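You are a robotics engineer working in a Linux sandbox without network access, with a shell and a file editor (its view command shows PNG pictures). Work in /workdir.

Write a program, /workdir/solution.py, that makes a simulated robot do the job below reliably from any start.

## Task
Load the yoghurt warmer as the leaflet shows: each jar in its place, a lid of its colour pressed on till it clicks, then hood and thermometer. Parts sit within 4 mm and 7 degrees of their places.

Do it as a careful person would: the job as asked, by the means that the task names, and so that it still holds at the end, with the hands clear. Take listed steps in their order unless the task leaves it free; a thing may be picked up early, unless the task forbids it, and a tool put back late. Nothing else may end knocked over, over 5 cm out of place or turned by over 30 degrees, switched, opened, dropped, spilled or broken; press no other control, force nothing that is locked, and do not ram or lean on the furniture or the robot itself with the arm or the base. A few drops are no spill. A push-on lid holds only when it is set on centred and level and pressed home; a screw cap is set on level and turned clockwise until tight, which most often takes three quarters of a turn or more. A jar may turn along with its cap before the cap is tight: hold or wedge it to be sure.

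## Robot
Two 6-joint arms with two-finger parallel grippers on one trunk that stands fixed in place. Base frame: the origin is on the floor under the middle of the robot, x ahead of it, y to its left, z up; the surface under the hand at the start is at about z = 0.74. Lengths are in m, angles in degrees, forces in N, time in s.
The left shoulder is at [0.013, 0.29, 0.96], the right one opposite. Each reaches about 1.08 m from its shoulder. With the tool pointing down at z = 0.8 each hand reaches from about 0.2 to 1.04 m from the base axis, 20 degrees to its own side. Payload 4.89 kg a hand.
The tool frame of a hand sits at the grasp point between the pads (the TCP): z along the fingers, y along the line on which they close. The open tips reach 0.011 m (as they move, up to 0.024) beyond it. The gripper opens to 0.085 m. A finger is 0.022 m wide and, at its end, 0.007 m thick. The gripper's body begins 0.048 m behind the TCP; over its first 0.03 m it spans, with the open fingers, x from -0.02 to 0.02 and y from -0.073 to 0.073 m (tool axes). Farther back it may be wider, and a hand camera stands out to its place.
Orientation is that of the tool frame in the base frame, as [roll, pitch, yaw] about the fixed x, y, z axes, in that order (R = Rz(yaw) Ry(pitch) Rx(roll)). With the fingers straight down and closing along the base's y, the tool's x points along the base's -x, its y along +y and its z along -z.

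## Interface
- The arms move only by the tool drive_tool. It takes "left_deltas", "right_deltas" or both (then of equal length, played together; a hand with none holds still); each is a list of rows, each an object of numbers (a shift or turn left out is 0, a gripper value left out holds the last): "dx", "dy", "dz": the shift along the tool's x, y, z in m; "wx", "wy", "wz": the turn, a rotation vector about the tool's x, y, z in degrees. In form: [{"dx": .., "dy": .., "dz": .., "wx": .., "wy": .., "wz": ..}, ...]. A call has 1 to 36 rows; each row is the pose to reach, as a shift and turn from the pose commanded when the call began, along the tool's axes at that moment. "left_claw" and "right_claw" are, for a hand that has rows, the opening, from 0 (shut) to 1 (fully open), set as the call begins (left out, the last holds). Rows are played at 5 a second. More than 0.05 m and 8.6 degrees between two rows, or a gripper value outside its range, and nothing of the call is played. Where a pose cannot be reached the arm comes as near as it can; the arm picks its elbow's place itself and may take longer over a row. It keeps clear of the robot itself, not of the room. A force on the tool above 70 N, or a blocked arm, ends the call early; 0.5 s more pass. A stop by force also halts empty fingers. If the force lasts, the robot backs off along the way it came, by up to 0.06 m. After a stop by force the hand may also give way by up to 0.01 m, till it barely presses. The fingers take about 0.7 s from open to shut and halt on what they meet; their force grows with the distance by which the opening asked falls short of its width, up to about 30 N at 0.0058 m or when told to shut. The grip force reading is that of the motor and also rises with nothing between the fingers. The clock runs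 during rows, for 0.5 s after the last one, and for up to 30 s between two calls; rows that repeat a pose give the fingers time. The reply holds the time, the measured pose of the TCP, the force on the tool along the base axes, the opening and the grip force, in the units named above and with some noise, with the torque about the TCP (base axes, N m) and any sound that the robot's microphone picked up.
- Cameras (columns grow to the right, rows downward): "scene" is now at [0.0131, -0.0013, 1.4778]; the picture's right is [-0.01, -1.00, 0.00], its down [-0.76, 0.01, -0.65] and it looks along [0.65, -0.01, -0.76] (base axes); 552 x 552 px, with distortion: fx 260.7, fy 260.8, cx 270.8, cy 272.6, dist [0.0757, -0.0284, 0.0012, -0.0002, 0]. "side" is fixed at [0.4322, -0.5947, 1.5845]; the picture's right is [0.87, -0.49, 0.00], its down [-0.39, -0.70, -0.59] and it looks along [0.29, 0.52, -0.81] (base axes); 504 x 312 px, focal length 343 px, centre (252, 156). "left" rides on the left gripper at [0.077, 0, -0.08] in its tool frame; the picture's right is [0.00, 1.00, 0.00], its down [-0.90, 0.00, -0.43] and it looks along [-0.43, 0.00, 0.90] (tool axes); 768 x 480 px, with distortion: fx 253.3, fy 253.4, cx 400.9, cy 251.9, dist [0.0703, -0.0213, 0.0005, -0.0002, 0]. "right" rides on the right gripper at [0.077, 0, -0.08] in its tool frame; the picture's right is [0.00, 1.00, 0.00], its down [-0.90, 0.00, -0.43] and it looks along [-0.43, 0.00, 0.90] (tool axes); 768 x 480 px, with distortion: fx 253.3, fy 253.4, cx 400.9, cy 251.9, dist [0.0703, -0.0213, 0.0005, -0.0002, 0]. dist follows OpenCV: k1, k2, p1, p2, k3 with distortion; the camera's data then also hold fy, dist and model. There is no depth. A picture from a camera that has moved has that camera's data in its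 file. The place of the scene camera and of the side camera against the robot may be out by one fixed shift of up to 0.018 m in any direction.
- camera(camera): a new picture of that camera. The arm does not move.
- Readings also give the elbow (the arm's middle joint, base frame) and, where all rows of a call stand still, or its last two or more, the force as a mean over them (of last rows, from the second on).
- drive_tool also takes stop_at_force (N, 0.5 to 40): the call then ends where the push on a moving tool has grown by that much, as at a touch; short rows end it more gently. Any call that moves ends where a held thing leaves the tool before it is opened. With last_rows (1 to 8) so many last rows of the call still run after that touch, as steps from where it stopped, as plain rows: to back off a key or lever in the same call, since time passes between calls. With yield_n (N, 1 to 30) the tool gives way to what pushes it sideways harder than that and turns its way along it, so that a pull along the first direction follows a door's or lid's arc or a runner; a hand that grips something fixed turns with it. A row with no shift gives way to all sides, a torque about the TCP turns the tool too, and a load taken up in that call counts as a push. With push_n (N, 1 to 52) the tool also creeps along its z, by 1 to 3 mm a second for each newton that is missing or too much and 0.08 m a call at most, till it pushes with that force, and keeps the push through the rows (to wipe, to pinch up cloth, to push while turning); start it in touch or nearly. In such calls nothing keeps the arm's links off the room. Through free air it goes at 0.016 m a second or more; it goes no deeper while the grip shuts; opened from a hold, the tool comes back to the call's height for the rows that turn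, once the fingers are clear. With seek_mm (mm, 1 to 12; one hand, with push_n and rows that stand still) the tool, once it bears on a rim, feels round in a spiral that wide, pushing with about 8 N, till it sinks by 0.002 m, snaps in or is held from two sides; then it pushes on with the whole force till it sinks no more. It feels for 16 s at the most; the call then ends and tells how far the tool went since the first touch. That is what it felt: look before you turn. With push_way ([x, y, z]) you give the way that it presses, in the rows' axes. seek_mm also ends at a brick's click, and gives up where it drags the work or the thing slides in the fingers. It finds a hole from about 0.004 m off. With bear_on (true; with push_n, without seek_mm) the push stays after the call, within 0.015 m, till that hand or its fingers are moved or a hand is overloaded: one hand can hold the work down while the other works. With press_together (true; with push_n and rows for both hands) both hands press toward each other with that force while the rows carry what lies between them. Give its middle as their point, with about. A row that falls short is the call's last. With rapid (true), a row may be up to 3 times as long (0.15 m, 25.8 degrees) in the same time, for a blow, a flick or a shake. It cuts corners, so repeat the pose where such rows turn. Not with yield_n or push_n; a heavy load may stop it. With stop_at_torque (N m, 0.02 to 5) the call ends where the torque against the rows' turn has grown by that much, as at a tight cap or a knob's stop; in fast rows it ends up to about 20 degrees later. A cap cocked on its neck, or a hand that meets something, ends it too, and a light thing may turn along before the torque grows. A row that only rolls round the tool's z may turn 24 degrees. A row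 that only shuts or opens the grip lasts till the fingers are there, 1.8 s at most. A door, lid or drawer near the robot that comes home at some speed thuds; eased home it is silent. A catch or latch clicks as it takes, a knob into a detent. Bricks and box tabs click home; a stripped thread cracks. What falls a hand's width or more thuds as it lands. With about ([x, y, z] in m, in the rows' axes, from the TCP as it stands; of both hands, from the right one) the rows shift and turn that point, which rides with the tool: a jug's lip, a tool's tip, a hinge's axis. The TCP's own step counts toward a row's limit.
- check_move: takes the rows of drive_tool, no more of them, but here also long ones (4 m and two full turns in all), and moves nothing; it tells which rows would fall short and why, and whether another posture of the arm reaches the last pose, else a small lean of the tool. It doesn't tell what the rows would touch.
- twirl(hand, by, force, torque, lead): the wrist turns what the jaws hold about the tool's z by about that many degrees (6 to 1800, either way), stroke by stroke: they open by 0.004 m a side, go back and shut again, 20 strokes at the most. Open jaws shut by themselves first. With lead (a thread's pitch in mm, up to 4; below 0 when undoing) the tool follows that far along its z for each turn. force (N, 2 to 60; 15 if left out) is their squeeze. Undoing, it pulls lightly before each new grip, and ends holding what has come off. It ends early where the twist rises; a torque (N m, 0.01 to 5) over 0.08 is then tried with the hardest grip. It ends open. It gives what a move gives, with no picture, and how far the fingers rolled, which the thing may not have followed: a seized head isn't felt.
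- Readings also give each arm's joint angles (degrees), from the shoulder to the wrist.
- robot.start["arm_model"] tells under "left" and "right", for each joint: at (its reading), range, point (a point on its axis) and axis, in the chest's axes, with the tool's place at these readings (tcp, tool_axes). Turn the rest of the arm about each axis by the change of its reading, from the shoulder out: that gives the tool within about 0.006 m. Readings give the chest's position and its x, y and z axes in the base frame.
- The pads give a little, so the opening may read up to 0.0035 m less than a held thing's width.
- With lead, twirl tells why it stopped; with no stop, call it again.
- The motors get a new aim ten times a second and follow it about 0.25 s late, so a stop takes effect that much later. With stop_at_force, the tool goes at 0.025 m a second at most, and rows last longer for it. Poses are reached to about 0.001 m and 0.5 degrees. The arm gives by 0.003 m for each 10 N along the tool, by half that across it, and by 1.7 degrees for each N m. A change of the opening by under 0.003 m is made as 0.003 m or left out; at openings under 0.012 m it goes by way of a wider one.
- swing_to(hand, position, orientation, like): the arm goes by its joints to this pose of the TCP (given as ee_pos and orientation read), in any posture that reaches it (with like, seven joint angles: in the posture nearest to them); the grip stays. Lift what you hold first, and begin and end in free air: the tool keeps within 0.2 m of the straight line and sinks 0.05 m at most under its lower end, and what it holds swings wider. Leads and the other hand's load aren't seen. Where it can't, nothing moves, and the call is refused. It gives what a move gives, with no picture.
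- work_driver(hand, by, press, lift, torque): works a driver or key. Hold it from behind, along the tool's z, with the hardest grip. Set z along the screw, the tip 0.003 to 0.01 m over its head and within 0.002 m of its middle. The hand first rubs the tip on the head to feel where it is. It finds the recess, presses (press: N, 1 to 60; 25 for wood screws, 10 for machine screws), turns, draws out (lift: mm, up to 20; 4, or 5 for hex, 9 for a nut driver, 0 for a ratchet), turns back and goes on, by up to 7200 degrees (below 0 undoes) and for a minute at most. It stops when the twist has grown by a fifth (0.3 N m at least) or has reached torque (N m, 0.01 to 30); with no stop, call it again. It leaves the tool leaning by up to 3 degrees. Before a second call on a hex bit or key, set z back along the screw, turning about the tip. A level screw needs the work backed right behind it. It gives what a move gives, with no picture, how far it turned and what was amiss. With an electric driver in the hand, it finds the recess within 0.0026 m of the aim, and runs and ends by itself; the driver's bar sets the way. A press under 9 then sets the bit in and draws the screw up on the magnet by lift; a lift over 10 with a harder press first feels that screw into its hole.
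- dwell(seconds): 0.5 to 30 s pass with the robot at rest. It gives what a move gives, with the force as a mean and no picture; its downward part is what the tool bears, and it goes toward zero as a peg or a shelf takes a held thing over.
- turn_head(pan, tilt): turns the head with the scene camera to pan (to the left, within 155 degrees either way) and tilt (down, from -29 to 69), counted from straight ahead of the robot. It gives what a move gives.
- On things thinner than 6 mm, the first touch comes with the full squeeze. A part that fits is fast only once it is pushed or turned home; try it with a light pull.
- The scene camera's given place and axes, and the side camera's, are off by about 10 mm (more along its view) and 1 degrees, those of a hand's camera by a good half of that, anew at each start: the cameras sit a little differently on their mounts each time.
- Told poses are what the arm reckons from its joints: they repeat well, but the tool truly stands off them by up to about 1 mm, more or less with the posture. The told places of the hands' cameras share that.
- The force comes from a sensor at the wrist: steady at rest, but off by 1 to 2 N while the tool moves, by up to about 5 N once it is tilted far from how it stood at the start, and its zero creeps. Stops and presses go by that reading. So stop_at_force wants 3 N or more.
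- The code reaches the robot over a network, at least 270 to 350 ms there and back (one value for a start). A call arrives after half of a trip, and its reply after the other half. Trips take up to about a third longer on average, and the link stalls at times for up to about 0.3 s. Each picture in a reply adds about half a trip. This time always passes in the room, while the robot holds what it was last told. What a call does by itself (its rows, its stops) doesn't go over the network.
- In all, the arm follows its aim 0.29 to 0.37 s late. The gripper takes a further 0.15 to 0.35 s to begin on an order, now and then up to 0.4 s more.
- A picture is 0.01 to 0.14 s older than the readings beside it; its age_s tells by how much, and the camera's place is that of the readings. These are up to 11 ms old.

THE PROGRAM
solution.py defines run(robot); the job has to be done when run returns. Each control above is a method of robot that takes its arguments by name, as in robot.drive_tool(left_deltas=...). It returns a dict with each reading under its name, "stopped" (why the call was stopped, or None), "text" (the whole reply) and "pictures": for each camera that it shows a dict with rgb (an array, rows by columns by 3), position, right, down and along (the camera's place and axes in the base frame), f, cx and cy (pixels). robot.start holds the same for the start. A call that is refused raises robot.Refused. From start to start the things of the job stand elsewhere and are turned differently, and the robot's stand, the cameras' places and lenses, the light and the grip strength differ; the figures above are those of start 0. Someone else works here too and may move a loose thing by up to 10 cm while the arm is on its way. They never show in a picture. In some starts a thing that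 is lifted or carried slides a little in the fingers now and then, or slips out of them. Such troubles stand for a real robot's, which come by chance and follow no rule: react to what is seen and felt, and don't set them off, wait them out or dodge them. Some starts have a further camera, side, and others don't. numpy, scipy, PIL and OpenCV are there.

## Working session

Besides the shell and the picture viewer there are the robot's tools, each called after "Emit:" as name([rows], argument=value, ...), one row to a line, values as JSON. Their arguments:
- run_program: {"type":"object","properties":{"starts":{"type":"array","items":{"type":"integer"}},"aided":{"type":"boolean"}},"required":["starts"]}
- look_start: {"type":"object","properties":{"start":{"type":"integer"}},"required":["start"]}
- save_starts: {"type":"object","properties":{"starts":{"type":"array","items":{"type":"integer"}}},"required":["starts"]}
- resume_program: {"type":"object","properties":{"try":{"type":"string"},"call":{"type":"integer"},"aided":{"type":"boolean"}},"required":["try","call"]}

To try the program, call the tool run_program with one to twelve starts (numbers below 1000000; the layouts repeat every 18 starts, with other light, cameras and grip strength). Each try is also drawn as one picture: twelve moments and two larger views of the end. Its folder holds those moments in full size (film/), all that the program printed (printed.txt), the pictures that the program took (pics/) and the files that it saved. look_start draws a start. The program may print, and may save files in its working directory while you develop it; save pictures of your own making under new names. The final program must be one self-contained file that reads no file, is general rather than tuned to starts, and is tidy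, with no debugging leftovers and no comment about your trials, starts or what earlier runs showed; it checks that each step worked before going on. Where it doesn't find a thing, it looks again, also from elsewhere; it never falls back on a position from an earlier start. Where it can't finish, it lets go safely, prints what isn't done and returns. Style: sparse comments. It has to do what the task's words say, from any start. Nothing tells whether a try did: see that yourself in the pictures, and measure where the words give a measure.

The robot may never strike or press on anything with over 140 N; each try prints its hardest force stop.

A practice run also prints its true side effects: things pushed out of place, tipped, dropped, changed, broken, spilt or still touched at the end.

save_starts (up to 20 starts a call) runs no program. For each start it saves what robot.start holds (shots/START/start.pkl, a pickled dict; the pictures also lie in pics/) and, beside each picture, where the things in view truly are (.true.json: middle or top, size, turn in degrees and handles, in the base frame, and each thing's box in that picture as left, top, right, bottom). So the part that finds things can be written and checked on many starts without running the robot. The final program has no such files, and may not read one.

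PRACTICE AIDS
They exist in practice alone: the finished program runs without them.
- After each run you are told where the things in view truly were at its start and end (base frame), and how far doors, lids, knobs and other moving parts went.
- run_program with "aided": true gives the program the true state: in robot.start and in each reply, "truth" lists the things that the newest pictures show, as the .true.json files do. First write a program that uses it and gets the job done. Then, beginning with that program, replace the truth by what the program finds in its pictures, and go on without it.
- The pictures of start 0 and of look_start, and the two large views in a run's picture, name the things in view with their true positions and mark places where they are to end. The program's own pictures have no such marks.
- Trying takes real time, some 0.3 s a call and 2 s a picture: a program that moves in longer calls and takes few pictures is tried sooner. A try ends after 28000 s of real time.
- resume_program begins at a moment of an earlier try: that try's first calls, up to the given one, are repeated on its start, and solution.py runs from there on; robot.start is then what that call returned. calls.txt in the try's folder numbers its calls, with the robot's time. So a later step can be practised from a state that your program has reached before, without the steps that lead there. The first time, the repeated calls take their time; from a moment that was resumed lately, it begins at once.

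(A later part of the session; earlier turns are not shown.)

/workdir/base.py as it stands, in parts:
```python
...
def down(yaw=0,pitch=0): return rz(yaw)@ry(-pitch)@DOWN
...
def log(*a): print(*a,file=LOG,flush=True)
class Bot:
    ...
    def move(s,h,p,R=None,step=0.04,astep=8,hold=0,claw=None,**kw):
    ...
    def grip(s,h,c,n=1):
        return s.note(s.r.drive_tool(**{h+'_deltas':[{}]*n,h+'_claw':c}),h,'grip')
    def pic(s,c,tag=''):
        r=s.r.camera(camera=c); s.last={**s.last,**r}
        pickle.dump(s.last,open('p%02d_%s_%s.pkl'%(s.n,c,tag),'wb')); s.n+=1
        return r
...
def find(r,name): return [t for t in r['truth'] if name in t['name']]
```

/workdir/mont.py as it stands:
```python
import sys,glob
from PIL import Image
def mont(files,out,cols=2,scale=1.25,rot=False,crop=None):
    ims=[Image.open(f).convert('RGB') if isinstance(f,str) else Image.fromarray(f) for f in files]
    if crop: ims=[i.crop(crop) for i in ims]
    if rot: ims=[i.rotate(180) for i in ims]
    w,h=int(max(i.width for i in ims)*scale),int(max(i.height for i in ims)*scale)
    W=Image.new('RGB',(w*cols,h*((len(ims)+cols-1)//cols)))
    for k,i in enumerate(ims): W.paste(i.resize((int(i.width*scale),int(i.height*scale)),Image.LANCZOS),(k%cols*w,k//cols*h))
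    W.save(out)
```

View /workdir/v/a.png

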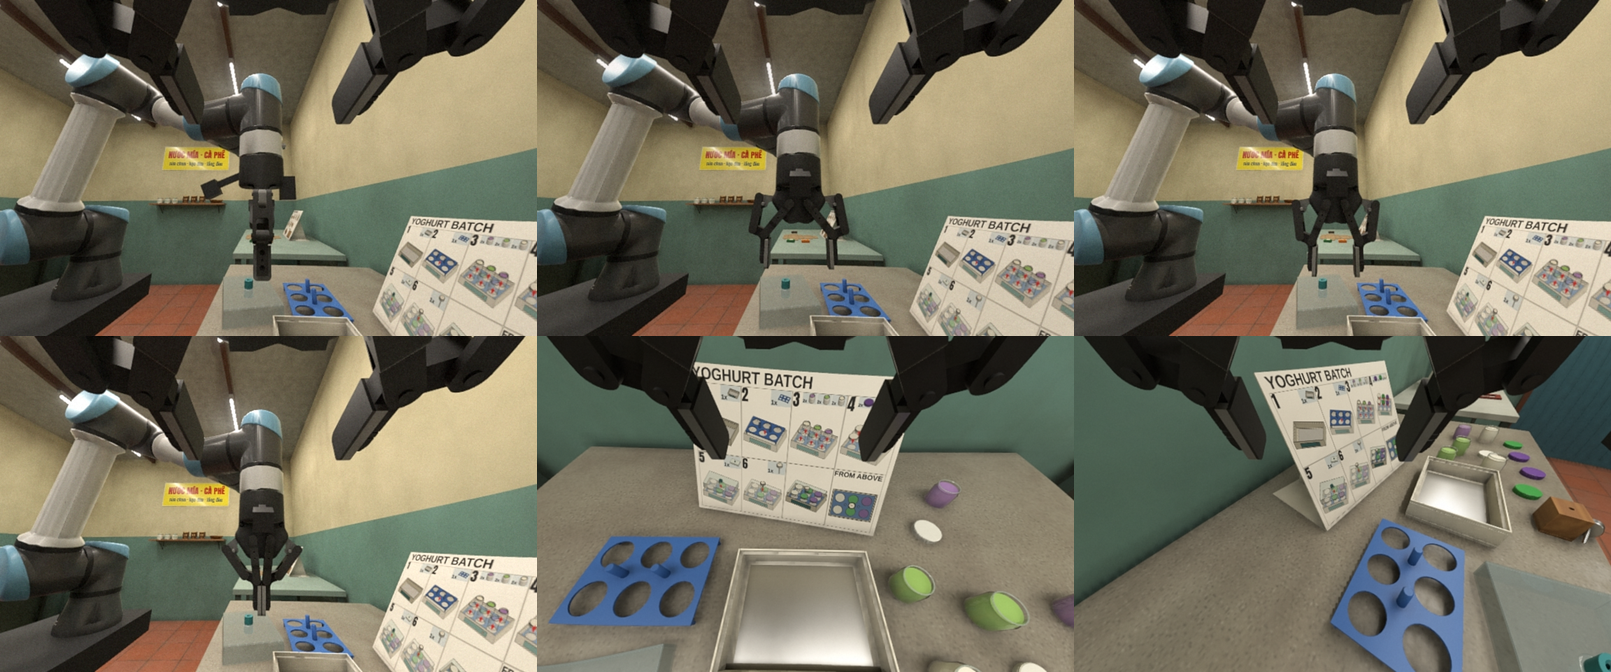

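```bash
cd /workdir; cat > ba.py <<'E'
import pickle,glob,numpy as np,cv2,itertools
from scipy.spatial.transform import Rotation as Rot
from scipy.optimize import least_squares
np.set_printoptions(precision=4,suppress=True,linewidth=160)
fs=sorted(glob.glob('runs/003_start1/p*left*.pkl'))[:35]
D=[pickle.load(open(f,'rb')) for f in fs]
P=[d['pictures']['left'] for d in D]
TP=[(np.array(d['left_ee_pos']),Rot.from_euler('xyz',d['left_orientation'],degrees=True).as_matrix()) for d in D]
CR=[Rot.from_matrix(np.c_[p['right'],p['down'],p['along']]).as_matrix() for p in P]
def cam(i,x):
    return P[i]['position']+CR[i]@x[:3]*1e-3, CR[i]@Rot.from_rotvec(x[3:6],degrees=True).as_matrix()
def Kd(x):
    p=P[0]; return np.array([[p['f']+x[6],0,p['cx']+x[7]],[0,p['fy']+x[6],p['cy']+x[8]],[0,0,1]]),np.array(p['dist'])+np.r_[x[9:11]*.01,0,0,0]
def rays(i,uv,x):
    K,d=Kd(x); n=cv2.undistortPointsIter(np.float64(uv).reshape(-1,1,2),K,d,None,None,(3,30,1e-6)).reshape(-1,2)
    c,R=cam(i,x); r=np.c_[n,np.ones(len(n))]@R.T
    return c,r/np.linalg.norm(r,axis=1)[:,None]
if __name__=='__main__':
    M=np.array([np.r_[R.T@(p['position']-t)*1e3,Rot.from_matrix(R.T@C).as_rotvec(degrees=True)] for (t,R),p,C in zip(TP,P,CR)])
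    print(M.mean(0),M.std(0))
    sift=cv2.SIFT_create(contrastThreshold=0.01)
    F=[]
    for p in P:
        g=cv2.cvtColor(p['rgb'],cv2.COLOR_RGB2GRAY); m=np.zeros_like(g); m[:295]=255
        yy,xx=np.mgrid[:480,:768]; m[np.hypot(xx-400,yy-252)>390]=0
        k,d=sift.detectAndCompute(g,m); F.append((np.array([a.pt for a in k])-0.25,d))
    x0=np.zeros(12); pairs=[]
    def hit(i,uv,x):
        c,r=rays(i,uv,x); return (c+r*((0.74+x[11]*1e-3-c[2])/r[:,2])[:,None])[:,:2]
    for i,j in itertools.combinations([k for k in range(33) if k not in(15,16,17)],2):
        ms=[a for a,b in cv2.BFMatcher().knnMatch(F[i][1],F[j][1],k=2) if a.distance<.75*b.distance]
        if len(ms)<10: continue
        a=F[i][0][[m.queryIdx for m in ms]];b=F[j][0][[m.trainIdx for m in ms]]
        ok=np.linalg.norm(hit(i,a,x0)-hit(j,b,x0),axis=1)<.02
        if ok.sum()>15: pairs.append((i,j,a[ok],b[ok]))
    print(len(pairs),sum(len(p[2]) for p in pairs))
    for free in ([0,1,2,3,4,5,11],[0,1,2,3,4,5,6,7,8,11],list(range(12))):
        def res(y):
            x=x0.copy();x[free]=y
            return np.concatenate([(hit(i,a,x)-hit(j,b,x)).ravel()*1e3 for i,j,a,b in pairs])
        s=least_squares(res,x0[free],loss='soft_l1',f_scale=.5)
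        s=least_squares(res,s.x,loss='cauchy',f_scale=.5); x=x0.copy();x[free]=s.x
        print(x,np.median(abs(s.fun)))
    np.save('cal1.npy',x)
E
python3 ba.py
```

```text
[ 75.6147   0.879  -79.7975 -19.9785 -19.9803  88.3519] [0.1475 0.1436 0.1463 0.0386 0.0409 0.0371]
58 2467
[-1.0203 -0.031  -1.2014  0.1088 -0.0109 -0.7903  0.      0.      0.      0.      0.      0.2835] 0.26133314997890333
[-1.2371 -0.2134 -1.5412  0.194  -0.0354 -0.7965  0.4735 -0.4104 -0.657   0.      0.      0.2956] 0.2523004459671543
[-1.2195 -0.2088 -1.3217  0.2383 -0.0513 -0.8002  0.0585 -0.4843 -0.8653  0.1305 -0.0302  0.2781] 0.24809470373071685
```

```bash
cd /workdir; cat > meas.py <<'E'
from ba import *
from scipy.optimize import minimize
from scipy.ndimage import map_coordinates
X=np.load('cal1.npy'); K,DI=Kd(X)
CAM=[cam(i,X) for i in range(len(P))]
def proj(i,pts):
    c,R=CAM[i]; q=(pts-c)@R; x,y=q[...,0]/q[...,2],q[...,1]/q[...,2]
    r2=np.minimum(x*x+y*y,3.5); k=1+DI[0]*r2+DI[1]*r2*r2
    return np.stack([K[0,0]*(x*k+2*DI[2]*x*y+DI[3]*(r2+2*x*x))+K[0,2],K[1,1]*(y*k+DI[2]*(r2+2*y*y)+2*DI[3]*x*y)+K[1,2]],-1)
def samp(i,pts):
    uv=proj(i,pts).astype(np.float32)
    return cv2.remap(P[i]['rgb'].astype(np.float32),uv[...,0],uv[...,1],cv2.INTER_CUBIC)
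def radial(ids,c,rs,zs):
    out=[]
    a=np.linspace(0,2*np.pi,90,endpoint=False)
    for z in zs:
        pts=np.stack([c[0]+rs[None]*np.cos(a)[:,None],c[1]+rs[None]*np.sin(a)[:,None],np.full((90,len(rs)),z)],-1)
        out.append(np.mean([np.sqrt(np.linalg.norm(np.gradient(samp(i,pts),axis=1),axis=2)).mean(0) for i in ids],0))
    return np.array(out)
def circ(ids,x0,n=''):
    f=lambda x:-radial(ids,x[:2]*1e-3,(x[3]+np.array([-.4,0,.4]))*1e-3,[x[2]*1e-3])[0,1]
    x0=np.array(x0,float)
    rng=np.random.default_rng(0)
    best=min((minimize(f,y,method='Nelder-Mead',options=dict(initial_simplex=np.r_[[y],y+np.eye(4)*1.0],xatol=.03,fatol=1e-3)) for y in [x0+rng.normal(0,.8,4)*(k>0) for k in range(5)]),key=lambda s:s.fun)
    print(n,np.round(best.x,1),round(best.fun,2)); return best.x
def rect(ids,x0,n=''):
    t=np.linspace(-.9,.9,25)
    def f(x):
        o=np.array([-.4,.4]); a,b=x[4]+o,x[5]+o
        L=np.concatenate([np.stack(np.broadcast_arrays(t[:,None]*x[4],s*b[None]),-1) for s in(1,-1)]+[np.stack(np.broadcast_arrays(s*a[None],t[:,None]*x[5]),-1) for s in(1,-1)])
        pts=(np.concatenate([L,np.zeros(L.shape[:2]+(1,))],-1)@Rot.from_euler('z',x[3],degrees=True).as_matrix().T+x[:3])*1e-3
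        return -np.mean([np.sqrt(np.linalg.norm(np.diff(samp(i,pts),axis=1),axis=2)).mean() for i in ids])
    x0=np.array(x0,float);rng=np.random.default_rng(0)
    R=sorted((minimize(f,y,method='Nelder-Mead',options=dict(initial_simplex=np.r_[[y],y+np.eye(6)*.7],xatol=.03,fatol=1e-3)) for y in [x0+rng.normal(0,1,6)*[.3,.3,1,.2,1.5,1.5]*(k>0) for k in range(8)]),key=lambda s:s.fun)
    for b in R[:3]: print(n,np.round(b.x,1),round(b.fun,2))
if __name__=='__main__':
    r=range(6)
    rect(r,[710,463,765,-90,108.5,73.5],'rack')
    for dx in(-35,35):
        for dy in(-70,0,70): circ(r,[710+dx,463+dy,764,27],'hole')
    for dy in(-35,35): circ(r,[710,463+dy,798,6],'post')
    r=range(6,12)
    rect(r,[516,473,778,101,114,79],'hood')
    circ(r,[516,473,802,13],'knob');circ(r,[516,473,802,6],'funnel');circ(r,[516,473,797,3.3],'bore')
    r=range(12,15)
    rect(r,[662,182,791,-90,118,83],'warm');rect(r,[662,182,791,-90,115.5,80.5],'warm in');rect(r,[662,182,786,-90,110,75],'ledge');rect(r,[662,182,746,-90,102,67],'plate')
    r=range(23,28)
    circ(r,[697,-5,798,24.5],'rim');circ(r,[697,-5,798,22],'rim in');circ(r,[697,-5,788,21],'yog')
    r=range(28,33)
    circ(r,[498,51,753,26],'lid');circ(r,[498,51,750,27],'lid')
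E
python3 meas.py
```

```text
rack [710.  462.5 761.8 -90.4 108.6  73.6] -4.84
rack [710.  462.5 761.8 -90.4 108.6  73.6] -4.84
rack [710.  462.5 761.8 -90.4 108.6  73.5] -4.83
hole [672.4 390.7 761.7  26.3] -4.68
hole [672.9 462.8 761.6  26.2] -4.65
hole [673.5 535.  761.7  26.3] -4.53
hole [746.4 390.1 761.8  26.2] -4.12
hole [747.  462.2 761.8  26.1] -4.04
hole [747.5 534.4 761.9  26.2] -3.97
post [709.7 426.6 797.9   5.5] -3.13
post [710.3 498.5 797.9   5.5] -3.02
hood [516.6 473.  778.4 100.6 113.7  78.9] -3.72
hood [516.5 473.  778.3 100.7 113.7  78.9] -3.72
hood [516.5 472.9 778.2 100.7 113.8  78.9] -3.72
knob [516.4 472.9 802.   14. ] -3.85
funnel [516.4 472.9 802.7   6.5] -4.24
bore [516.5 472.9 799.2   3.4] -4.65
warm [662.3 181.5 790.6 -90.1 118.2  83.1] -8.55
warm [662.4 181.5 790.9 -90.1 118.   83. ] -8.53
warm [662.3 182.9 790.6 -90.1 116.8  83.1] -8.42
warm in [663.6 181.5 790.4 -90.1 115.5  81.8] -8.63
warm in [663.7 181.5 790.6 -90.1 115.4  81.7] -8.63
warm in [662.3 181.5 790.7 -90.1 118.1  83. ] -8.55
ledge [662.2 181.4 783.8 -90.1 110.   75.1] -6.16
ledge [662.2 182.3 783.6 -90.1 111.   75.2] -5.87
ledge [662.2 182.3 783.4 -90.1 111.1  75.2] -5.86
plate [662.1 181.5 751.  -90.1 100.   68.2] -6.43
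plate [662.1 181.5 750.8 -90.1 100.1  68.2] -6.43
plate [662.1 181.5 750.9 -90.1 100.   68.2] -6.43
rim [697.   -4.9 797.6  22.4] -5.62
rim in [697.   -5.  797.6  22.4] -5.62
yog [697.   -4.9 789.5  22.6] -4.22
lid [498.7  50.8 752.2  26.8] -3.6
lid [498.7  50.8 752.2  26.8] -3.6
```

```bash
cd /workdir; cat > m2.py <<'E'
from meas import *
from mont import mont
def ortho(i,c,z,half=.05,n=400):
    g=np.linspace(half,-half,n); X_,Y_=np.meshgrid(g,g,indexing='ij')
    return np.clip(samp(i,np.stack([c[0]+X_,c[1]+Y_,X_*0+z],-1)),0,255).astype(np.uint8)
ims=[ortho(i,(.434,.185),.758) for i in (18,19,20,22)]+[ortho(i,(.697,-.005),.798) for i in (23,26)]+[ortho(i,(.498,.051),.7525) for i in (31,)]
im=pickle.load(open('runs/002_start1/p16_right_lid.pkl','rb'))['pictures']['right']['rgb']
ims.append(cv2.resize(im[210:370,120:280],(400,400),interpolation=cv2.INTER_CUBIC))
fs=sorted(glob.glob('runs/003_start1/p*grip.pkl'))
for f in fs:
    d=pickle.load(open(f,'rb')); p=d['pictures']['right']
    P.append(p);CAM.append((p['position'],np.c_[p['right'],p['down'],p['along']]))
    t=d['left_ee_pos'];g=np.linspace(.1,-.1,400);Z_,X_=np.meshgrid(g,-g,indexing='ij')
    o=np.clip(samp(len(P)-1,np.stack([t[0]+X_,t[1]+0*X_,t[2]+Z_+.06],-1)),0,255); o=(255*(o/255)**.55).astype(np.uint8)
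    o[::40,::4]=(255,0,0);o[::4,::40]=(255,0,0);cv2.circle(o,(200,320),3,(255,255,0));ims.append(o)
mont(ims,'v/a.png',cols=4,scale=1)
rs=np.arange(20,28,.25)*1e-3
print(np.c_[rs*1e3,radial(range(23,28),(.697,-.0049),rs,[.7976])[0]].T)
E
python3 m2.py
```

```text
[[20.     20.25   20.5    20.75   21.     21.25   21.5    21.75   22.     22.25   22.5    22.75   23.     23.25   23.5    23.75   24.     24.25   24.5
  24.75   25.     25.25   25.5    25.75   26.     26.25   26.5    26.75   27.     27.25   27.5    27.75  ]
 [ 3.516   3.7182  3.973   3.8815  3.34    2.3975  2.1866  3.212   4.0801  4.4988  4.4709  4.0031  3.2119  2.3663  1.8864  1.8012  1.7229  1.6407  1.5441
   1.4212  1.3123  1.2807  1.2293  1.1533  1.1236  1.1198  1.0966  1.0363  1.0117  1.0248  1.0267  1.0458]]
```

View /workdir/v/a.png

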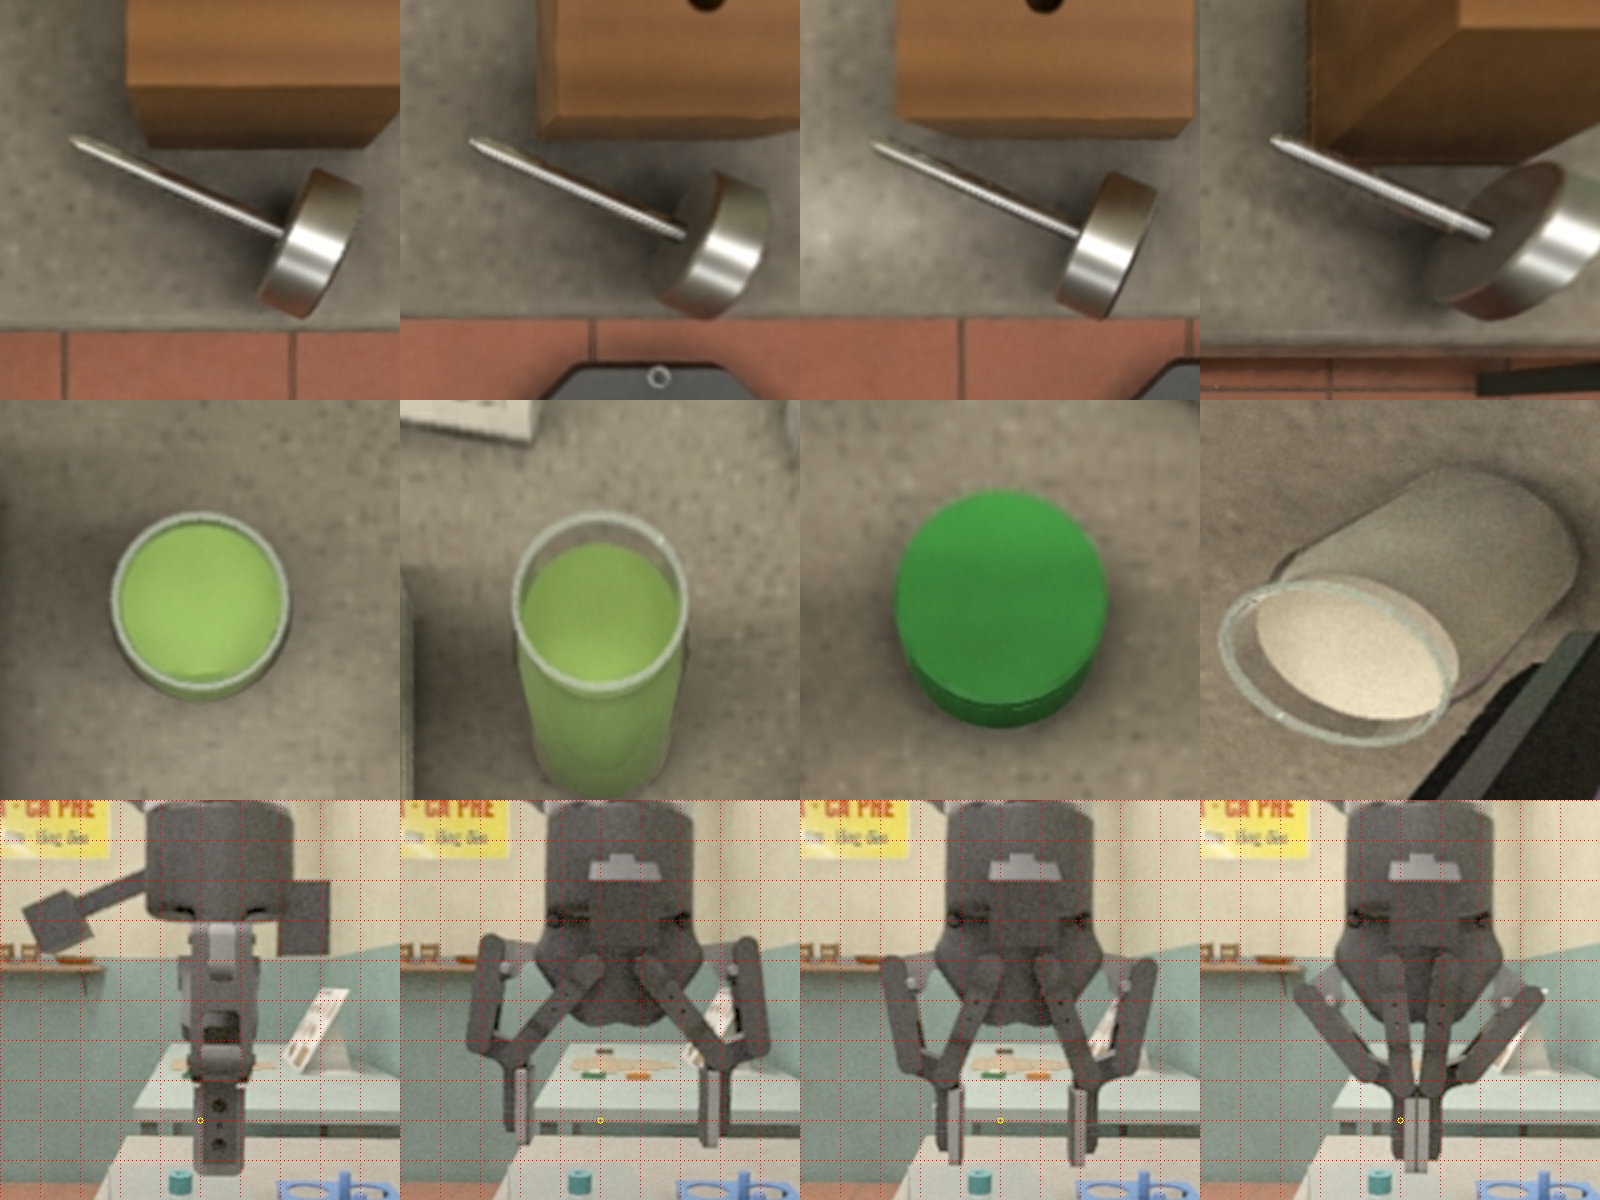

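```bash
cd /workdir; cat > e3.py <<'E'
def tip(w): return np.sqrt(.057**2-(w/2-.006)**2)-.0328
def run(robot):
    b=Bot(robot); h='left'
    def tr(name,near):
        r=b.pic(h,name.split()[-1])
        c=find(r,name)
        if c: t=min(c,key=lambda t:np.hypot(*(np.array(t['centre'][:2])-near[:2]))); log('TRUTH',t['name'],t['centre'],t['yaw'],t['tilt'],t['foot_top_z'])
    b.move('right',[0.5,-0.5,1.0],down())
    b.move(h,[0.85,0.5,0.9],down(),hold=2)
    for k in range(10):
        r=b.move(h,b.cmd[h][0]+[0,0.0003,0],hold=1); log(r['left_joint angles'])
    for k in range(6):
        r=b.move(h,b.cmd[h][0]+[0,0,-0.005],hold=1); log(r['left_joint angles'])
    log('RACK')
    b.move(h,[.710,.4625,.83],down(-.4),hold=1)
    b.move(h,[.710,.4625,.785],stop_at_force=5)
    b.grip(h,0.8)
    b.move(h,[.710,.4625,.86]); tr('rack',np.zeros(2))
    W=np.array([.6623,.1815])
    b.move(h,[*W,.85],down(-.1),hold=1); tr('rack',W)
    b.move(h,[*W,.785],stop_at_force=5)
    b.grip(h,1)
    b.move(h,[*W,.87]); tr('rack',W)
    log('JAR')
    J=np.array([.697,-.0049]); H=W+[.037,0]; z=.776+tip(.05)
    b.move(h,[*J,.86],down(0),claw=.8)
    b.move(h,[*J,z],step=.015,hold=1)
    b.grip(h,0.4)
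    b.move(h,[*J,z+.085],step=.02); tr('pandan',J)
    b.move(h,[*H,z+.085],step=.02)
    b.move(h,[*H,z+.04],step=.02); tr('pandan',H)
    b.move(h,[*H,z],stop_at_force=5)
    b.grip(h,0.68)
    b.move(h,[*H,.87]); tr('pandan',H)
    log('LID')
    J=np.array([.4987,.0508]); z=.7425+tip(.054)
    b.move(h,[*J,.87],down(60),claw=.8)
    b.move(h,[*J,z+.01],step=.02,hold=1)
    b.move(h,[*J,z-.01],stop_at_force=4)
    b.move(h,[*J,z],hold=1)
    b.grip(h,0.4)
    b.move(h,[*J,z+.085],step=.02); tr('lid',J)
    b.move(h,[*H,z+.085],down(0),step=.02); tr('lid',H)
    b.move(h,[*H,z+.05],stop_at_force=5); tr('lid',H)
    r=b.move(h,b.cmd[h][0],hold=8,push_n=25); tr('lid',H)
    b.grip(h,0.72)
    b.move(h,[*H,.86]); tr('lid',H)
    b.grip(h,0.15)
    b.move(h,[*H,.82],stop_at_force=5)
    r=b.move(h,b.cmd[h][0],hold=10,push_n=48); 
    b.move(h,[*H,.88],claw=1); tr('lid',H)
    log('HOOD')
    J=np.array([.5165,.473]); z=.782+tip(.028)
    b.move(h,[*J,.88],down(10.7),claw=.6)
    b.move(h,[*J,z],step=.015,hold=1)
    b.grip(h,0)
    b.move(h,[*J,z+.09],step=.02); tr('hood',J)
    b.move(h,[*W,z+.09],down(-.1),step=.02)
    b.move(h,[*W,z+.06],step=.02); tr('hood',W)
    b.move(h,[*W,z+.03],stop_at_force=5)
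    b.grip(h,0.6)
    b.move(h,[*W,.92]); tr('hood',W)
E
cat base.py e3.py > solution.py
```

```text
(no output)
```

Emit:
run_program(starts=[1], aided=true)

```text
start 1: the program ran to its end; ended at 121 s after 74 calls; force stops 0; side effects: none; picture: runs/004_start1/film.png
truly, at the start (base frame, m): yoghurt warmer middle [0.662, 0.182, 0.765], turned -90.0 degrees; jar rack middle [0.71, 0.463, 0.769], turned -90.0 degrees; plain yoghurt jar middle [0.574, -0.294, 0.769], turned 135.0 degrees; plain yoghurt jar middle [0.577, -0.017, 0.769], turned -95.0 degrees; pandan yoghurt jar middle [0.662, -0.12, 0.769], turned -174.0 degrees; pandan yoghurt jar middle [0.697, -0.005, 0.769], turned 166.0 degrees; taro yoghurt jar middle [0.661, -0.274, 0.769], turned 82.0 degrees; taro yoghurt jar middle [0.907, -0.166, 0.769], turned 53.0 degrees; warmer hood middle [0.516, 0.473, 0.771], turned 101.0 degrees; dial thermometer middle [0.434, 0.185, 0.758], turned -24.0 degrees; jar lid middle [0.814, -0.099, 0.746], turned 29.0 degrees; jar lid middle [0.573, -0.142, 0.746], turned -110.0 degrees; jar lid middle [0.498, 0.051, 0.746], turned -24.0 degrees; jar lid middle [0.489, -0.29, 0.746], turned -95.0 degrees; jar lid middle [0.468, -0.07, 0.746], turned -54.0 degrees; jar lid middle [0.486, -0.179, 0.746], turned -25.0 degrees
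truly, at the end (base frame, m): yoghurt warmer middle [0.683, 0.107, 0.765], turned -84.0 degrees; jar rack middle [0.71, 0.463, 0.769], turned -91.0 degrees; plain yoghurt jar middle [0.574, -0.294, 0.769], turned 135.0 degrees; plain yoghurt jar middle [0.577, -0.017, 0.769], turned -95.0 degrees; pandan yoghurt jar middle [0.662, -0.12, 0.769], turned -174.0 degrees; pandan yoghurt jar middle [0.721, 0.112, 0.779], turned 173.0 degrees; taro yoghurt jar middle [0.661, -0.274, 0.769], turned 82.0 degrees; taro yoghurt jar middle [0.907, -0.166, 0.769], turned 53.0 degrees; warmer hood middle [0.667, 0.187, 0.83], turned 90.0 degrees; dial thermometer middle [0.434, 0.185, 0.758], turned -24.0 degrees; jar lid middle [0.814, -0.099, 0.746], turned 29.0 degrees; jar lid middle [0.573, -0.142, 0.746], turned -110.0 degrees; jar lid middle [0.721, 0.112, 0.805], turned -73.0 degrees; jar lid middle [0.489, -0.29, 0.746], turned -95.0 degrees; jar lid middle [0.468, -0.07, 0.746], turned -54.0 degrees; jar lid middle [0.486, -0.179, 0.746], turned -25.0 degrees
```

```bash
cd /workdir; d=$(ls -d runs/*|tail -1); head -34 $d/log.txt | sed 's/ F .*//; s/move t [0-9.]* //' | paste - - ; tail -n +35 $d/log.txt | sed 's/ None//g; s/{}//; s/ T \[[^]]*\]//' | cut -c1-330
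```

```text
[0.4997, -0.5001, 0.9998] e [-0.3 -0.1 -0.2] [ 0.2 -0.  -0.1]	[0.8495, 0.5002, 0.8998] e [-0.5  0.2 -0.2] [-0.  -0.1 -0.1]
[0.8494, 0.5002, 0.8999] e [-0.6 -0.1 -0.1] [-0.  -0.1 -0.1]	[-15.5, 46.1, 0.0, 60.6, 106.8, 90.0, -15.6]
[0.8494, 0.5002, 0.8999] e [-0.6 -0.4 -0.1] [-0.  -0.1 -0.1]	[-15.5, 46.1, 0.0, 60.6, 106.8, 90.0, -15.6]
[0.8493, 0.5012, 0.8999] e [-0.7  0.3 -0.1] [-0.  -0.1 -0.1]	[-15.6, 46.1, 0.0, 60.6, 106.8, 90.0, -15.7]
[0.8493, 0.5012, 0.8999] e [-0.7  0.  -0.1] [-0.  -0.1 -0.1]	[-15.6, 46.1, 0.0, 60.6, 106.8, 90.0, -15.7]
[0.8493, 0.5012, 0.8999] e [-0.7 -0.3 -0.1] [-0.  -0.1 -0.1]	[-15.6, 46.1, 0.0, 60.6, 106.8, 90.0, -15.7]
[0.8499, 0.5023, 0.8998] e [-0.1  0.5 -0.2] [-0.  -0.1 -0.1]	[-15.7, 46.2, 0.0, 60.4, 106.7, 90.0, -15.7]
[0.8499, 0.5023, 0.8998] e [-0.1  0.2 -0.2] [-0.  -0.1 -0.1]	[-15.7, 46.2, 0.0, 60.4, 106.7, 90.0, -15.7]
[0.8499, 0.5023, 0.8998] e [-0.1 -0.1 -0.2] [-0.  -0.1 -0.1]	[-15.7, 46.2, 0.0, 60.4, 106.7, 90.0, -15.7]
[0.8499, 0.5034, 0.8999] e [-0.1  0.7 -0.1] [-0.  -0.1 -0.1]	[-15.7, 46.2, 0.0, 60.4, 106.7, 90.0, -15.8]
[0.8499, 0.5033, 0.8999] e [-0.1  0.3 -0.1] [-0.  -0.1 -0.1]	[-15.7, 46.2, 0.0, 60.4, 106.7, 90.0, -15.8]
[0.8497, 0.503, 0.8945] e [-0.3  0.  -0.5] [-0.  -0.1 -0.1]	[-15.7, 46.5, 0.0, 60.8, 107.3, 90.0, -15.8]
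[0.8498, 0.5034, 0.8895] e [-0.2  0.4 -0.5] [-0.  -0.  -0.1]	[-15.7, 46.7, 0.0, 61.1, 107.9, 90.0, -15.8]
[0.8496, 0.5032, 0.8845] e [-0.4  0.2 -0.5] [-0.  -0.1 -0.1]	[-15.7, 47.0, 0.0, 61.4, 108.4, 90.0, -15.8]
[0.85, 0.5031, 0.8796] e [-0.   0.1 -0.4] [-0.  -0.1 -0.1]	[-15.7, 47.2, 0.0, 61.7, 109.0, 90.0, -15.8]
[0.8497, 0.5031, 0.8747] e [-0.3  0.1 -0.3] [-0.  -0.  -0.1]	[-15.7, 47.4, 0.0, 62.1, 109.5, 90.0, -15.8]
[0.8497, 0.5031, 0.8698] e [-0.3  0.1 -0.2] [-0.  -0.1 -0.1]	[-15.7, 47.7, 0.0, 62.4, 110.1, 90.0, -15.8]
RACK
move t 28.7 [0.7098, 0.4627, 0.8297] e [-0.2  0.2 -0.3] [-0.  -0.1  0.4] F [0.9, -0.1, -0.3] w 0.0853 0.1 
move t 30.9 [0.709, 0.4626, 0.8058] e [-1.   0.1 20.8] [-0.   0.   0.3] F [0.2, 0.1, -0.7] w 0.0855 0.1 stopped in row 2 (left hand): the force on the tool changed by as much as was asked; the commanded pose now lies on the row's line, as far along as the tool got {'stopped in row 2 (left hand)': "the force on the tool changed b
grip t 32.5 [0.7103, 0.4626, 0.8138] e [1.3 0.  8. ] [-0.  -0.3 -0.1] F [-2.4, 0.0, 18.4] [-1.49, -0.52, 8.4] w 0.0715 11.9 
move t 33.7 [0.7102, 0.462, 0.8599] e [ 0.2 -0.5 -0.1] [-0.1  0.1 -0.1] F [0.5, -0.2, -0.7] w 0.0689 0.1 stopped in row 2 (left hand): the held thing left the tool; the commanded pose is now the measured one {'stopped in row 2 (left hand)': 'the held thing left the tool; the commanded pose is now the measured one'}
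TRUTH jar rack [0.71, 0.463, 0.769] -91.0 0 [0.74, 0.798]
move t 36.9 [0.6622, 0.1815, 0.8498] e [-0.1  0.  -0.2] [-0.1  0.2 -0.1] F [0.3, 0.1, 0.2] w 0.0684 0.2 
TRUTH jar rack [0.71, 0.463, 0.769] -91.0 0 [0.74, 0.798]
move t 40.9 [0.6626, 0.1819, 0.7849] e [ 0.3  0.4 -0.1] [-0.1  0.1 -0.1] F [0.2, 0.0, 0.4] w 0.0684 0.1 
grip t 42.4 [0.6626, 0.1819, 0.7849] e [ 0.3  0.4 -0.1] [-0.1  0.1 -0.1] F [0.2, 0.1, 0.2] [0.28, 0.01, 0.28] w 0.0853 0.0 
move t 44.0 [0.6628, 0.1817, 0.8694] e [ 0.5  0.2 -0.6] [-0.2  0.1 -0.1] F [0.7, 0.0, -0.7] w 0.0853 0.1 
TRUTH jar rack [0.71, 0.463, 0.769] -91.0 0 [0.74, 0.798]
JAR
move t 47.2 [0.6973, -0.0038, 0.8601] e [0.3 1.1 0.1] [-0.2  0.1 -0.2] F [0.2, -0.1, -0.5] w 0.0684 0.0 
move t 50.2 [0.6972, -0.0039, 0.7964] e [ 0.2  1.  -0.5] [-0.2  0.1 -0.2] F [0.5, 0.2, 0.2] w 0.0684 0.1 
grip t 51.9 [0.6975, -0.0049, 0.7966] e [ 0.5  0.  -0.3] [-0.2  0.1 -0.2] F [0.4, -0.3, 0.1] [0.38, -0.09, 0.13] w 0.0491 28.4 
move t 54.1 [0.6972, -0.0043, 0.8819] e [ 0.2  0.6 -0. ] [-0.1  0.2 -0.2] F [0.6, -0.5, -1.9] w 0.0491 27.9 
TRUTH pandan yoghurt jar [0.697, -0.004, 0.854] 166.0 0 [0.825, 0.883]
move t 57.5 [0.6989, 0.182, 0.882] e [-0.4  0.5  0.1] [ 0.2  0.1 -0.2] F [0.6, -0.6, -1.4] w 0.0491 27.6 
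move t 59.0 [0.6993, 0.182, 0.8362] e [ 0.   0.5 -0.7] [ 0.2  0.1 -0.2] F [0.4, 0.1, -0.8] w 0.0491 28.1 
TRUTH pandan yoghurt jar [0.698, 0.182, 0.809] 166.0 0 [0.78, 0.838]
move t 61.9 [0.6996, 0.1819, 0.8065] e [0.3 0.4 9.6] [ 0.2  0.1 -0.2] F [0.4, 0.6, 0.5] w 0.0491 28.4 stopped in row 2 (left hand): the force on the tool changed by as much as was asked; the commanded pose now lies on the row's line, as far along as the tool got {'stopped in row 2 (left hand)': "the force on the tool changed by 
grip t 63.5 [0.6996, 0.1819, 0.8065] e [0. 0. 0.] [0. 0. 0.] F [0.3, 0.1, 0.1] [0.44, 0.19, 0.11] w 0.0588 0.1 
move t 64.8 [0.6988, 0.1819, 0.8694] e [-0.5  0.4 -0.6] [-0.  -0.   0.1] F [0.6, 0.2, -0.8] w 0.0588 0.1 
TRUTH pandan yoghurt jar [0.699, 0.182, 0.779] 166.0 0 [0.75, 0.808]
LID
move t 68.0 [0.499, 0.0499, 0.8701] e [ 0.3 -0.9  0.1] [0.  0.  0.3] F [1.1, 0.5, -0.6] w 0.0689 0.0 
move t 70.1 [0.4992, 0.0497, 0.7726] e [ 0.5 -1.1 -0.1] [-0.  -0.1  0.2] F [0.4, -0.2, -0.2] w 0.0689 0.2 
move t 71.9 [0.4997, 0.0498, 0.757] e [ 1.  -1.   4.3] [-0.  -0.1  0.2] F [0.2, 0.1, 1.3] w 0.0689 0.7 stopped in row 1 (left hand): the force on the tool changed by as much as was asked; the commanded pose now lies on the row's line, as far along as the tool got {'stopped in row 1 (left hand)': "the force on the tool changed by
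move t 73.2 [0.4984, 0.0512, 0.7625] e [-0.3  0.4 -0.2] [0. 0. 0.] F [0.5, 0.0, -0.6] w 0.0689 0.0 
grip t 75.0 [0.4984, 0.0512, 0.7625] e [-0.3  0.4 -0.2] [0. 0. 0.] F [0.5, 0.2, -0.7] [0.36, 0.03, -0.69] w 0.0533 27.8 
move t 76.9 [0.4979, 0.051, 0.8479] e [-0.8  0.2  0.2] [0. 0. 0.] F [0.4, 0.2, -0.8] w 0.0533 27.9 
TRUTH jar lid [0.498, 0.051, 0.832] -24.0 0 [0.825, 0.838]
move t 80.7 [0.6988, 0.1819, 0.8476] e [-0.5  0.4 -0.1] [-0.4 -0.1  0.2] F [0.0, 0.2, 0.1] w 0.0533 27.9 
TRUTH jar lid [0.698, 0.182, 0.832] -84.0 0 [0.825, 0.838]
move t 83.4 [0.6992, 0.1819, 0.8225] e [-0.1  0.4  9.8] [-0.3 -0.1  0.3] F [0.2, -0.4, 1.7] w 0.0533 27.7 stopped in row 1 (left hand): the force on the tool changed by as much as was asked; the commanded pose now lies on the row's line, as far along as the tool got {'stopped in row 1 (left hand)': "the force on the tool changed
TRUTH jar lid [0.699, 0.182, 0.807] -84.0 0 [0.8, 0.813]
move t 86.6 [0.7001, 0.1819, 0.8139] e [ 0.9  0.  -8.6] [-0.1 -0.3 -0.1] F [-3.8, 2.1, 23.9] [-1.53, 1.27, 17.72] w 0.0525 27.5 {'heard': 'snap'}
TRUTH jar lid [0.699, 0.182, 0.805] -79.0 0 [0.799, 0.812]
grip t 89.0 [0.7005, 0.1821, 0.8126] e [ 0.4  0.2 -1.3] [0. 0. 0.] F [0.3, -0.1, -0.1] [-0.02, -0.07, 0.71] w 0.0616 0.0 
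move t 90.4 [0.6983, 0.1815, 0.8488] e [ -1.    0.  -11.2] [0.3 0.6 0. ] F [0.5, -0.1, -0.7] w 0.0616 0.1 
TRUTH jar lid [0.699, 0.182, 0.805] -79.0 0 [0.799, 0.812]
grip t 92.8 [0.6982, 0.1815, 0.8488] e [ -1.1   0.  -11.2] [0.3 0.6 0. ] F [0.1, -0.4, -0.6] [0.32, -0.14, -0.51] w 0.0125 0.0 
move t 94.5 [0.6979, 0.1812, 0.8365] e [-1.4 -0.3 16.5] [0.3 0.6 0. ] F [-0.2, -0.3, 1.3] w 0.0125 0.1 stopped in row 2 (left hand): the force on the tool changed by as much as was asked; the commanded pose now lies on the row's line, as far along as the tool got {'stopped in row 2 (left hand)': "the force on the tool changed by
move t 98.2 [0.6988, 0.1812, 0.8358] e [ 0.9  0.  -0.7] [ 0.1 -0.5  0. ] F [-8.1, 2.1, 49.4] [-8.25, 2.14, 40.56] w 0.0125 9.0 
move t 100.1 [0.6991, 0.1815, 0.8567] e [ -0.2   0.  -23.3] [-0.   0.2  0. ] F [0.6, 0.1, -0.7] w 0.0853 0.1 
TRUTH jar lid [0.7, 0.182, 0.805] -79.0 0 [0.799, 0.812]
HOOD
move t 103.3 [0.5164, 0.4739, 0.8567] e [ -0.1   0.9 -23.3] [-0.4  0.3 -0.2] F [0.4, -0.2, -0.4] w 0.0512 0.0 
move t 106.5 [0.5166, 0.4736, 0.7991] e [ 0.1  0.6 -6.5] [ 0.1  0.  -0.3] F [-8.7, -3.0, 44.8] w 0.0567 16.0 
grip t 108.2 [0.5173, 0.4734, 0.8015] e [ 0.8  0.4 -4.1] [ 0.1  0.  -0.3] F [-7.5, -3.2, 53.8] [-9.03, -3.02, 49.38] w 0.0473 26.3 
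move t 109.6 [0.5163, 0.4735, 0.8268] e [ -0.2   0.5 -68.8] [-0.2  0.5 -0.4] F [0.4, -0.2, -2.7] w 0.0281 27.7 stopped in row 3 (left hand): the held thing left the tool; the commanded pose is now the measured one {'stopped in row 3 (left hand)': 'the held thing left the tool; the commanded pose is now the measured one'}
TRUTH warmer hood [0.515, 0.473, 0.793] 101.0 0 [0.762, 0.824]
move t 114.4 [0.6621, 0.1814, 0.8955] e [-0.2 -0.1 -0.1] [-0.   0.1  0.2] F [0.5, 0.3, -2.5] w 0.0281 28.1 
move t 115.8 [0.6625, 0.1817, 0.867] e [0.2 0.2 1.4] [-0.3 -0.2  0.2] F [-0.1, 0.8, 1.0] w 0.0281 27.9 
TRUTH warmer hood [0.663, 0.182, 0.833] 91.0 7 [0.791, 0.874]
move t 117.5 [0.6627, 0.1815, 0.8667] e [ 0.4  0.  31.1] [-0.3 -0.4  0.2] F [0.6, 0.0, -2.0] w 0.0281 27.8 stopped in row 1 (left hand): the force on the tool changed by as much as was asked; the commanded pose now lies on the row's line, as far along as the tool got {'stopped in row 1 (left hand)': "the force on the tool change
grip t 119.2 [0.6627, 0.1815, 0.867] e [0.  0.  0.3] [0.3 0.5 0. ] F [0.6, 0.3, -0.2] [0.53, 0.12, -0.68] w 0.0515 0.0 
move t 120.5 [0.662, 0.1817, 0.9196] e [-0.3  0.2 -0.4] [0.3 0.5 0. ] F [0.6, -0.4, -0.5] w 0.0515 0.1 
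TRUTH warmer hood [0.667, 0.187, 0.83] 90.0 11 [0.777, 0.883]
```

```bash
cd /workdir
cat > m3.py <<'E'
from meas import *
def tri(obs):
    A=np.zeros((3,3));b=np.zeros(3)
    for i,uv in obs:
        c,r=rays(i,[uv],X);M=np.eye(3)-np.outer(r[0],r[0]);A+=M;b+=M@c
    return np.linalg.solve(A,b)
def px(x,y,col): return (767-(x-537*col)/.7,479-(y-336)/.7)
for a,b in (((692,358),(1255,373)),((699,510),(1327,529)),((873,535),(1394,446)),((910,379),(1384,361))):
    print(tri([(33,px(*a,1)),(34,px(*b,2))]))
rect(range(18,23),[480,180,790,0,30,30],'block')
for f in sorted(glob.glob('runs/004_start1/p*.pkl'))[-5:]:
    d=pickle.load(open(f,'rb'));print(d['t'],[t['centre'] for t in d['truth'] if t['name']=='yoghurt warmer'])
E
python3 m3.py
cat > e4.py <<'E'
def run(robot):
    b=Bot(robot); tr=robot.start['truth']
    def reach(h,p,yaw):
        base=np.array([.06,.42 if h=='left' else -.42]);d=np.array(p[:2])-base;n=np.linalg.norm(d)
        t=np.clip((n-.87)*280,0,45)
        return down(np.degrees(np.arctan2(d[1],d[0])),t) if t>0 else down(yaw)
    def see(h,tag):
        for t in b.pic(h,tag)['truth']:
            if not any(u['name']==t['name'] and np.allclose(u['centre'],t['centre'],atol=.01) for u in tr): tr.append(t)
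    for h,s in(('left',1),('right',-1)): b.move(h,[.45,s*.6,1.06],down())
    robot.turn_head(pan=5,tilt=45); see('scene','sv')
    for h,s,ps in(('right',-1,[(.58,-.33,0),(.82,-.35,30),(.80,-.1,-30),(.55,-.08,0)]),('left',1,[(.55,.45,0),(.84,.5,-30),(.8,.17,30),(.55,.14,0)])):
        for x,y,yaw in ps:
            b.move(h,[x,y,1.06],down(yaw),hold=1);see(h,'sv')
        c=np.mean([t['centre'] for t in tr if 'lid' in t['name']],0); c=[min(c[0],.62),-.05 if s>0 else c[1]]
        for yaw,z in((-75,.88),(0,.86),(75,.88)):
            b.move(h,[*c,z],down(yaw-s*30),hold=1);see(h,'cal')
        b.move(h,[*c,.95],down())
        for n in (['plain'] if s<0 else ['thermometer','yoghurt warmer','hood','rack']):
            p=min([t for t in tr if n in t['name']],key=lambda t:t['centre'][0])['centre']
            R=reach(h,p,0);z=.87 if n in('plain','thermometer') else .9
            b.move(h,[p[0],p[1],1.0 if n=='rack' else .93],R);b.move(h,[p[0],p[1],z],R,hold=1);see(h,n.split()[-1])
            b.move(h,[p[0]-.06,p[1],.98],R)
        b.move(h,[.45,s*.6,1.06],down())
E
cat base.py e4.py > solution.py
```

```text
[1.0316 0.397  1.0052]
[0.8702 0.4322 0.7448]
[0.8288 0.0182 0.762 ]
[0.9425 0.015  1.005 ]
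block [475.7 180.6 793.5  -0.9  25.   28.6] -3.18
block [479.6 179.2 790.4   0.1  28.4  30.6] -2.2
block [479.8 181.  789.9  -0.2  28.5  28.7] -2.18
90.4 [[0.662, 0.182, 0.765]]
100.1 [[0.662, 0.182, 0.765]]
109.6 [[0.662, 0.182, 0.765]]
115.8 [[0.683, 0.107, 0.765]]
120.5 [[0.683, 0.107, 0.765]]
```

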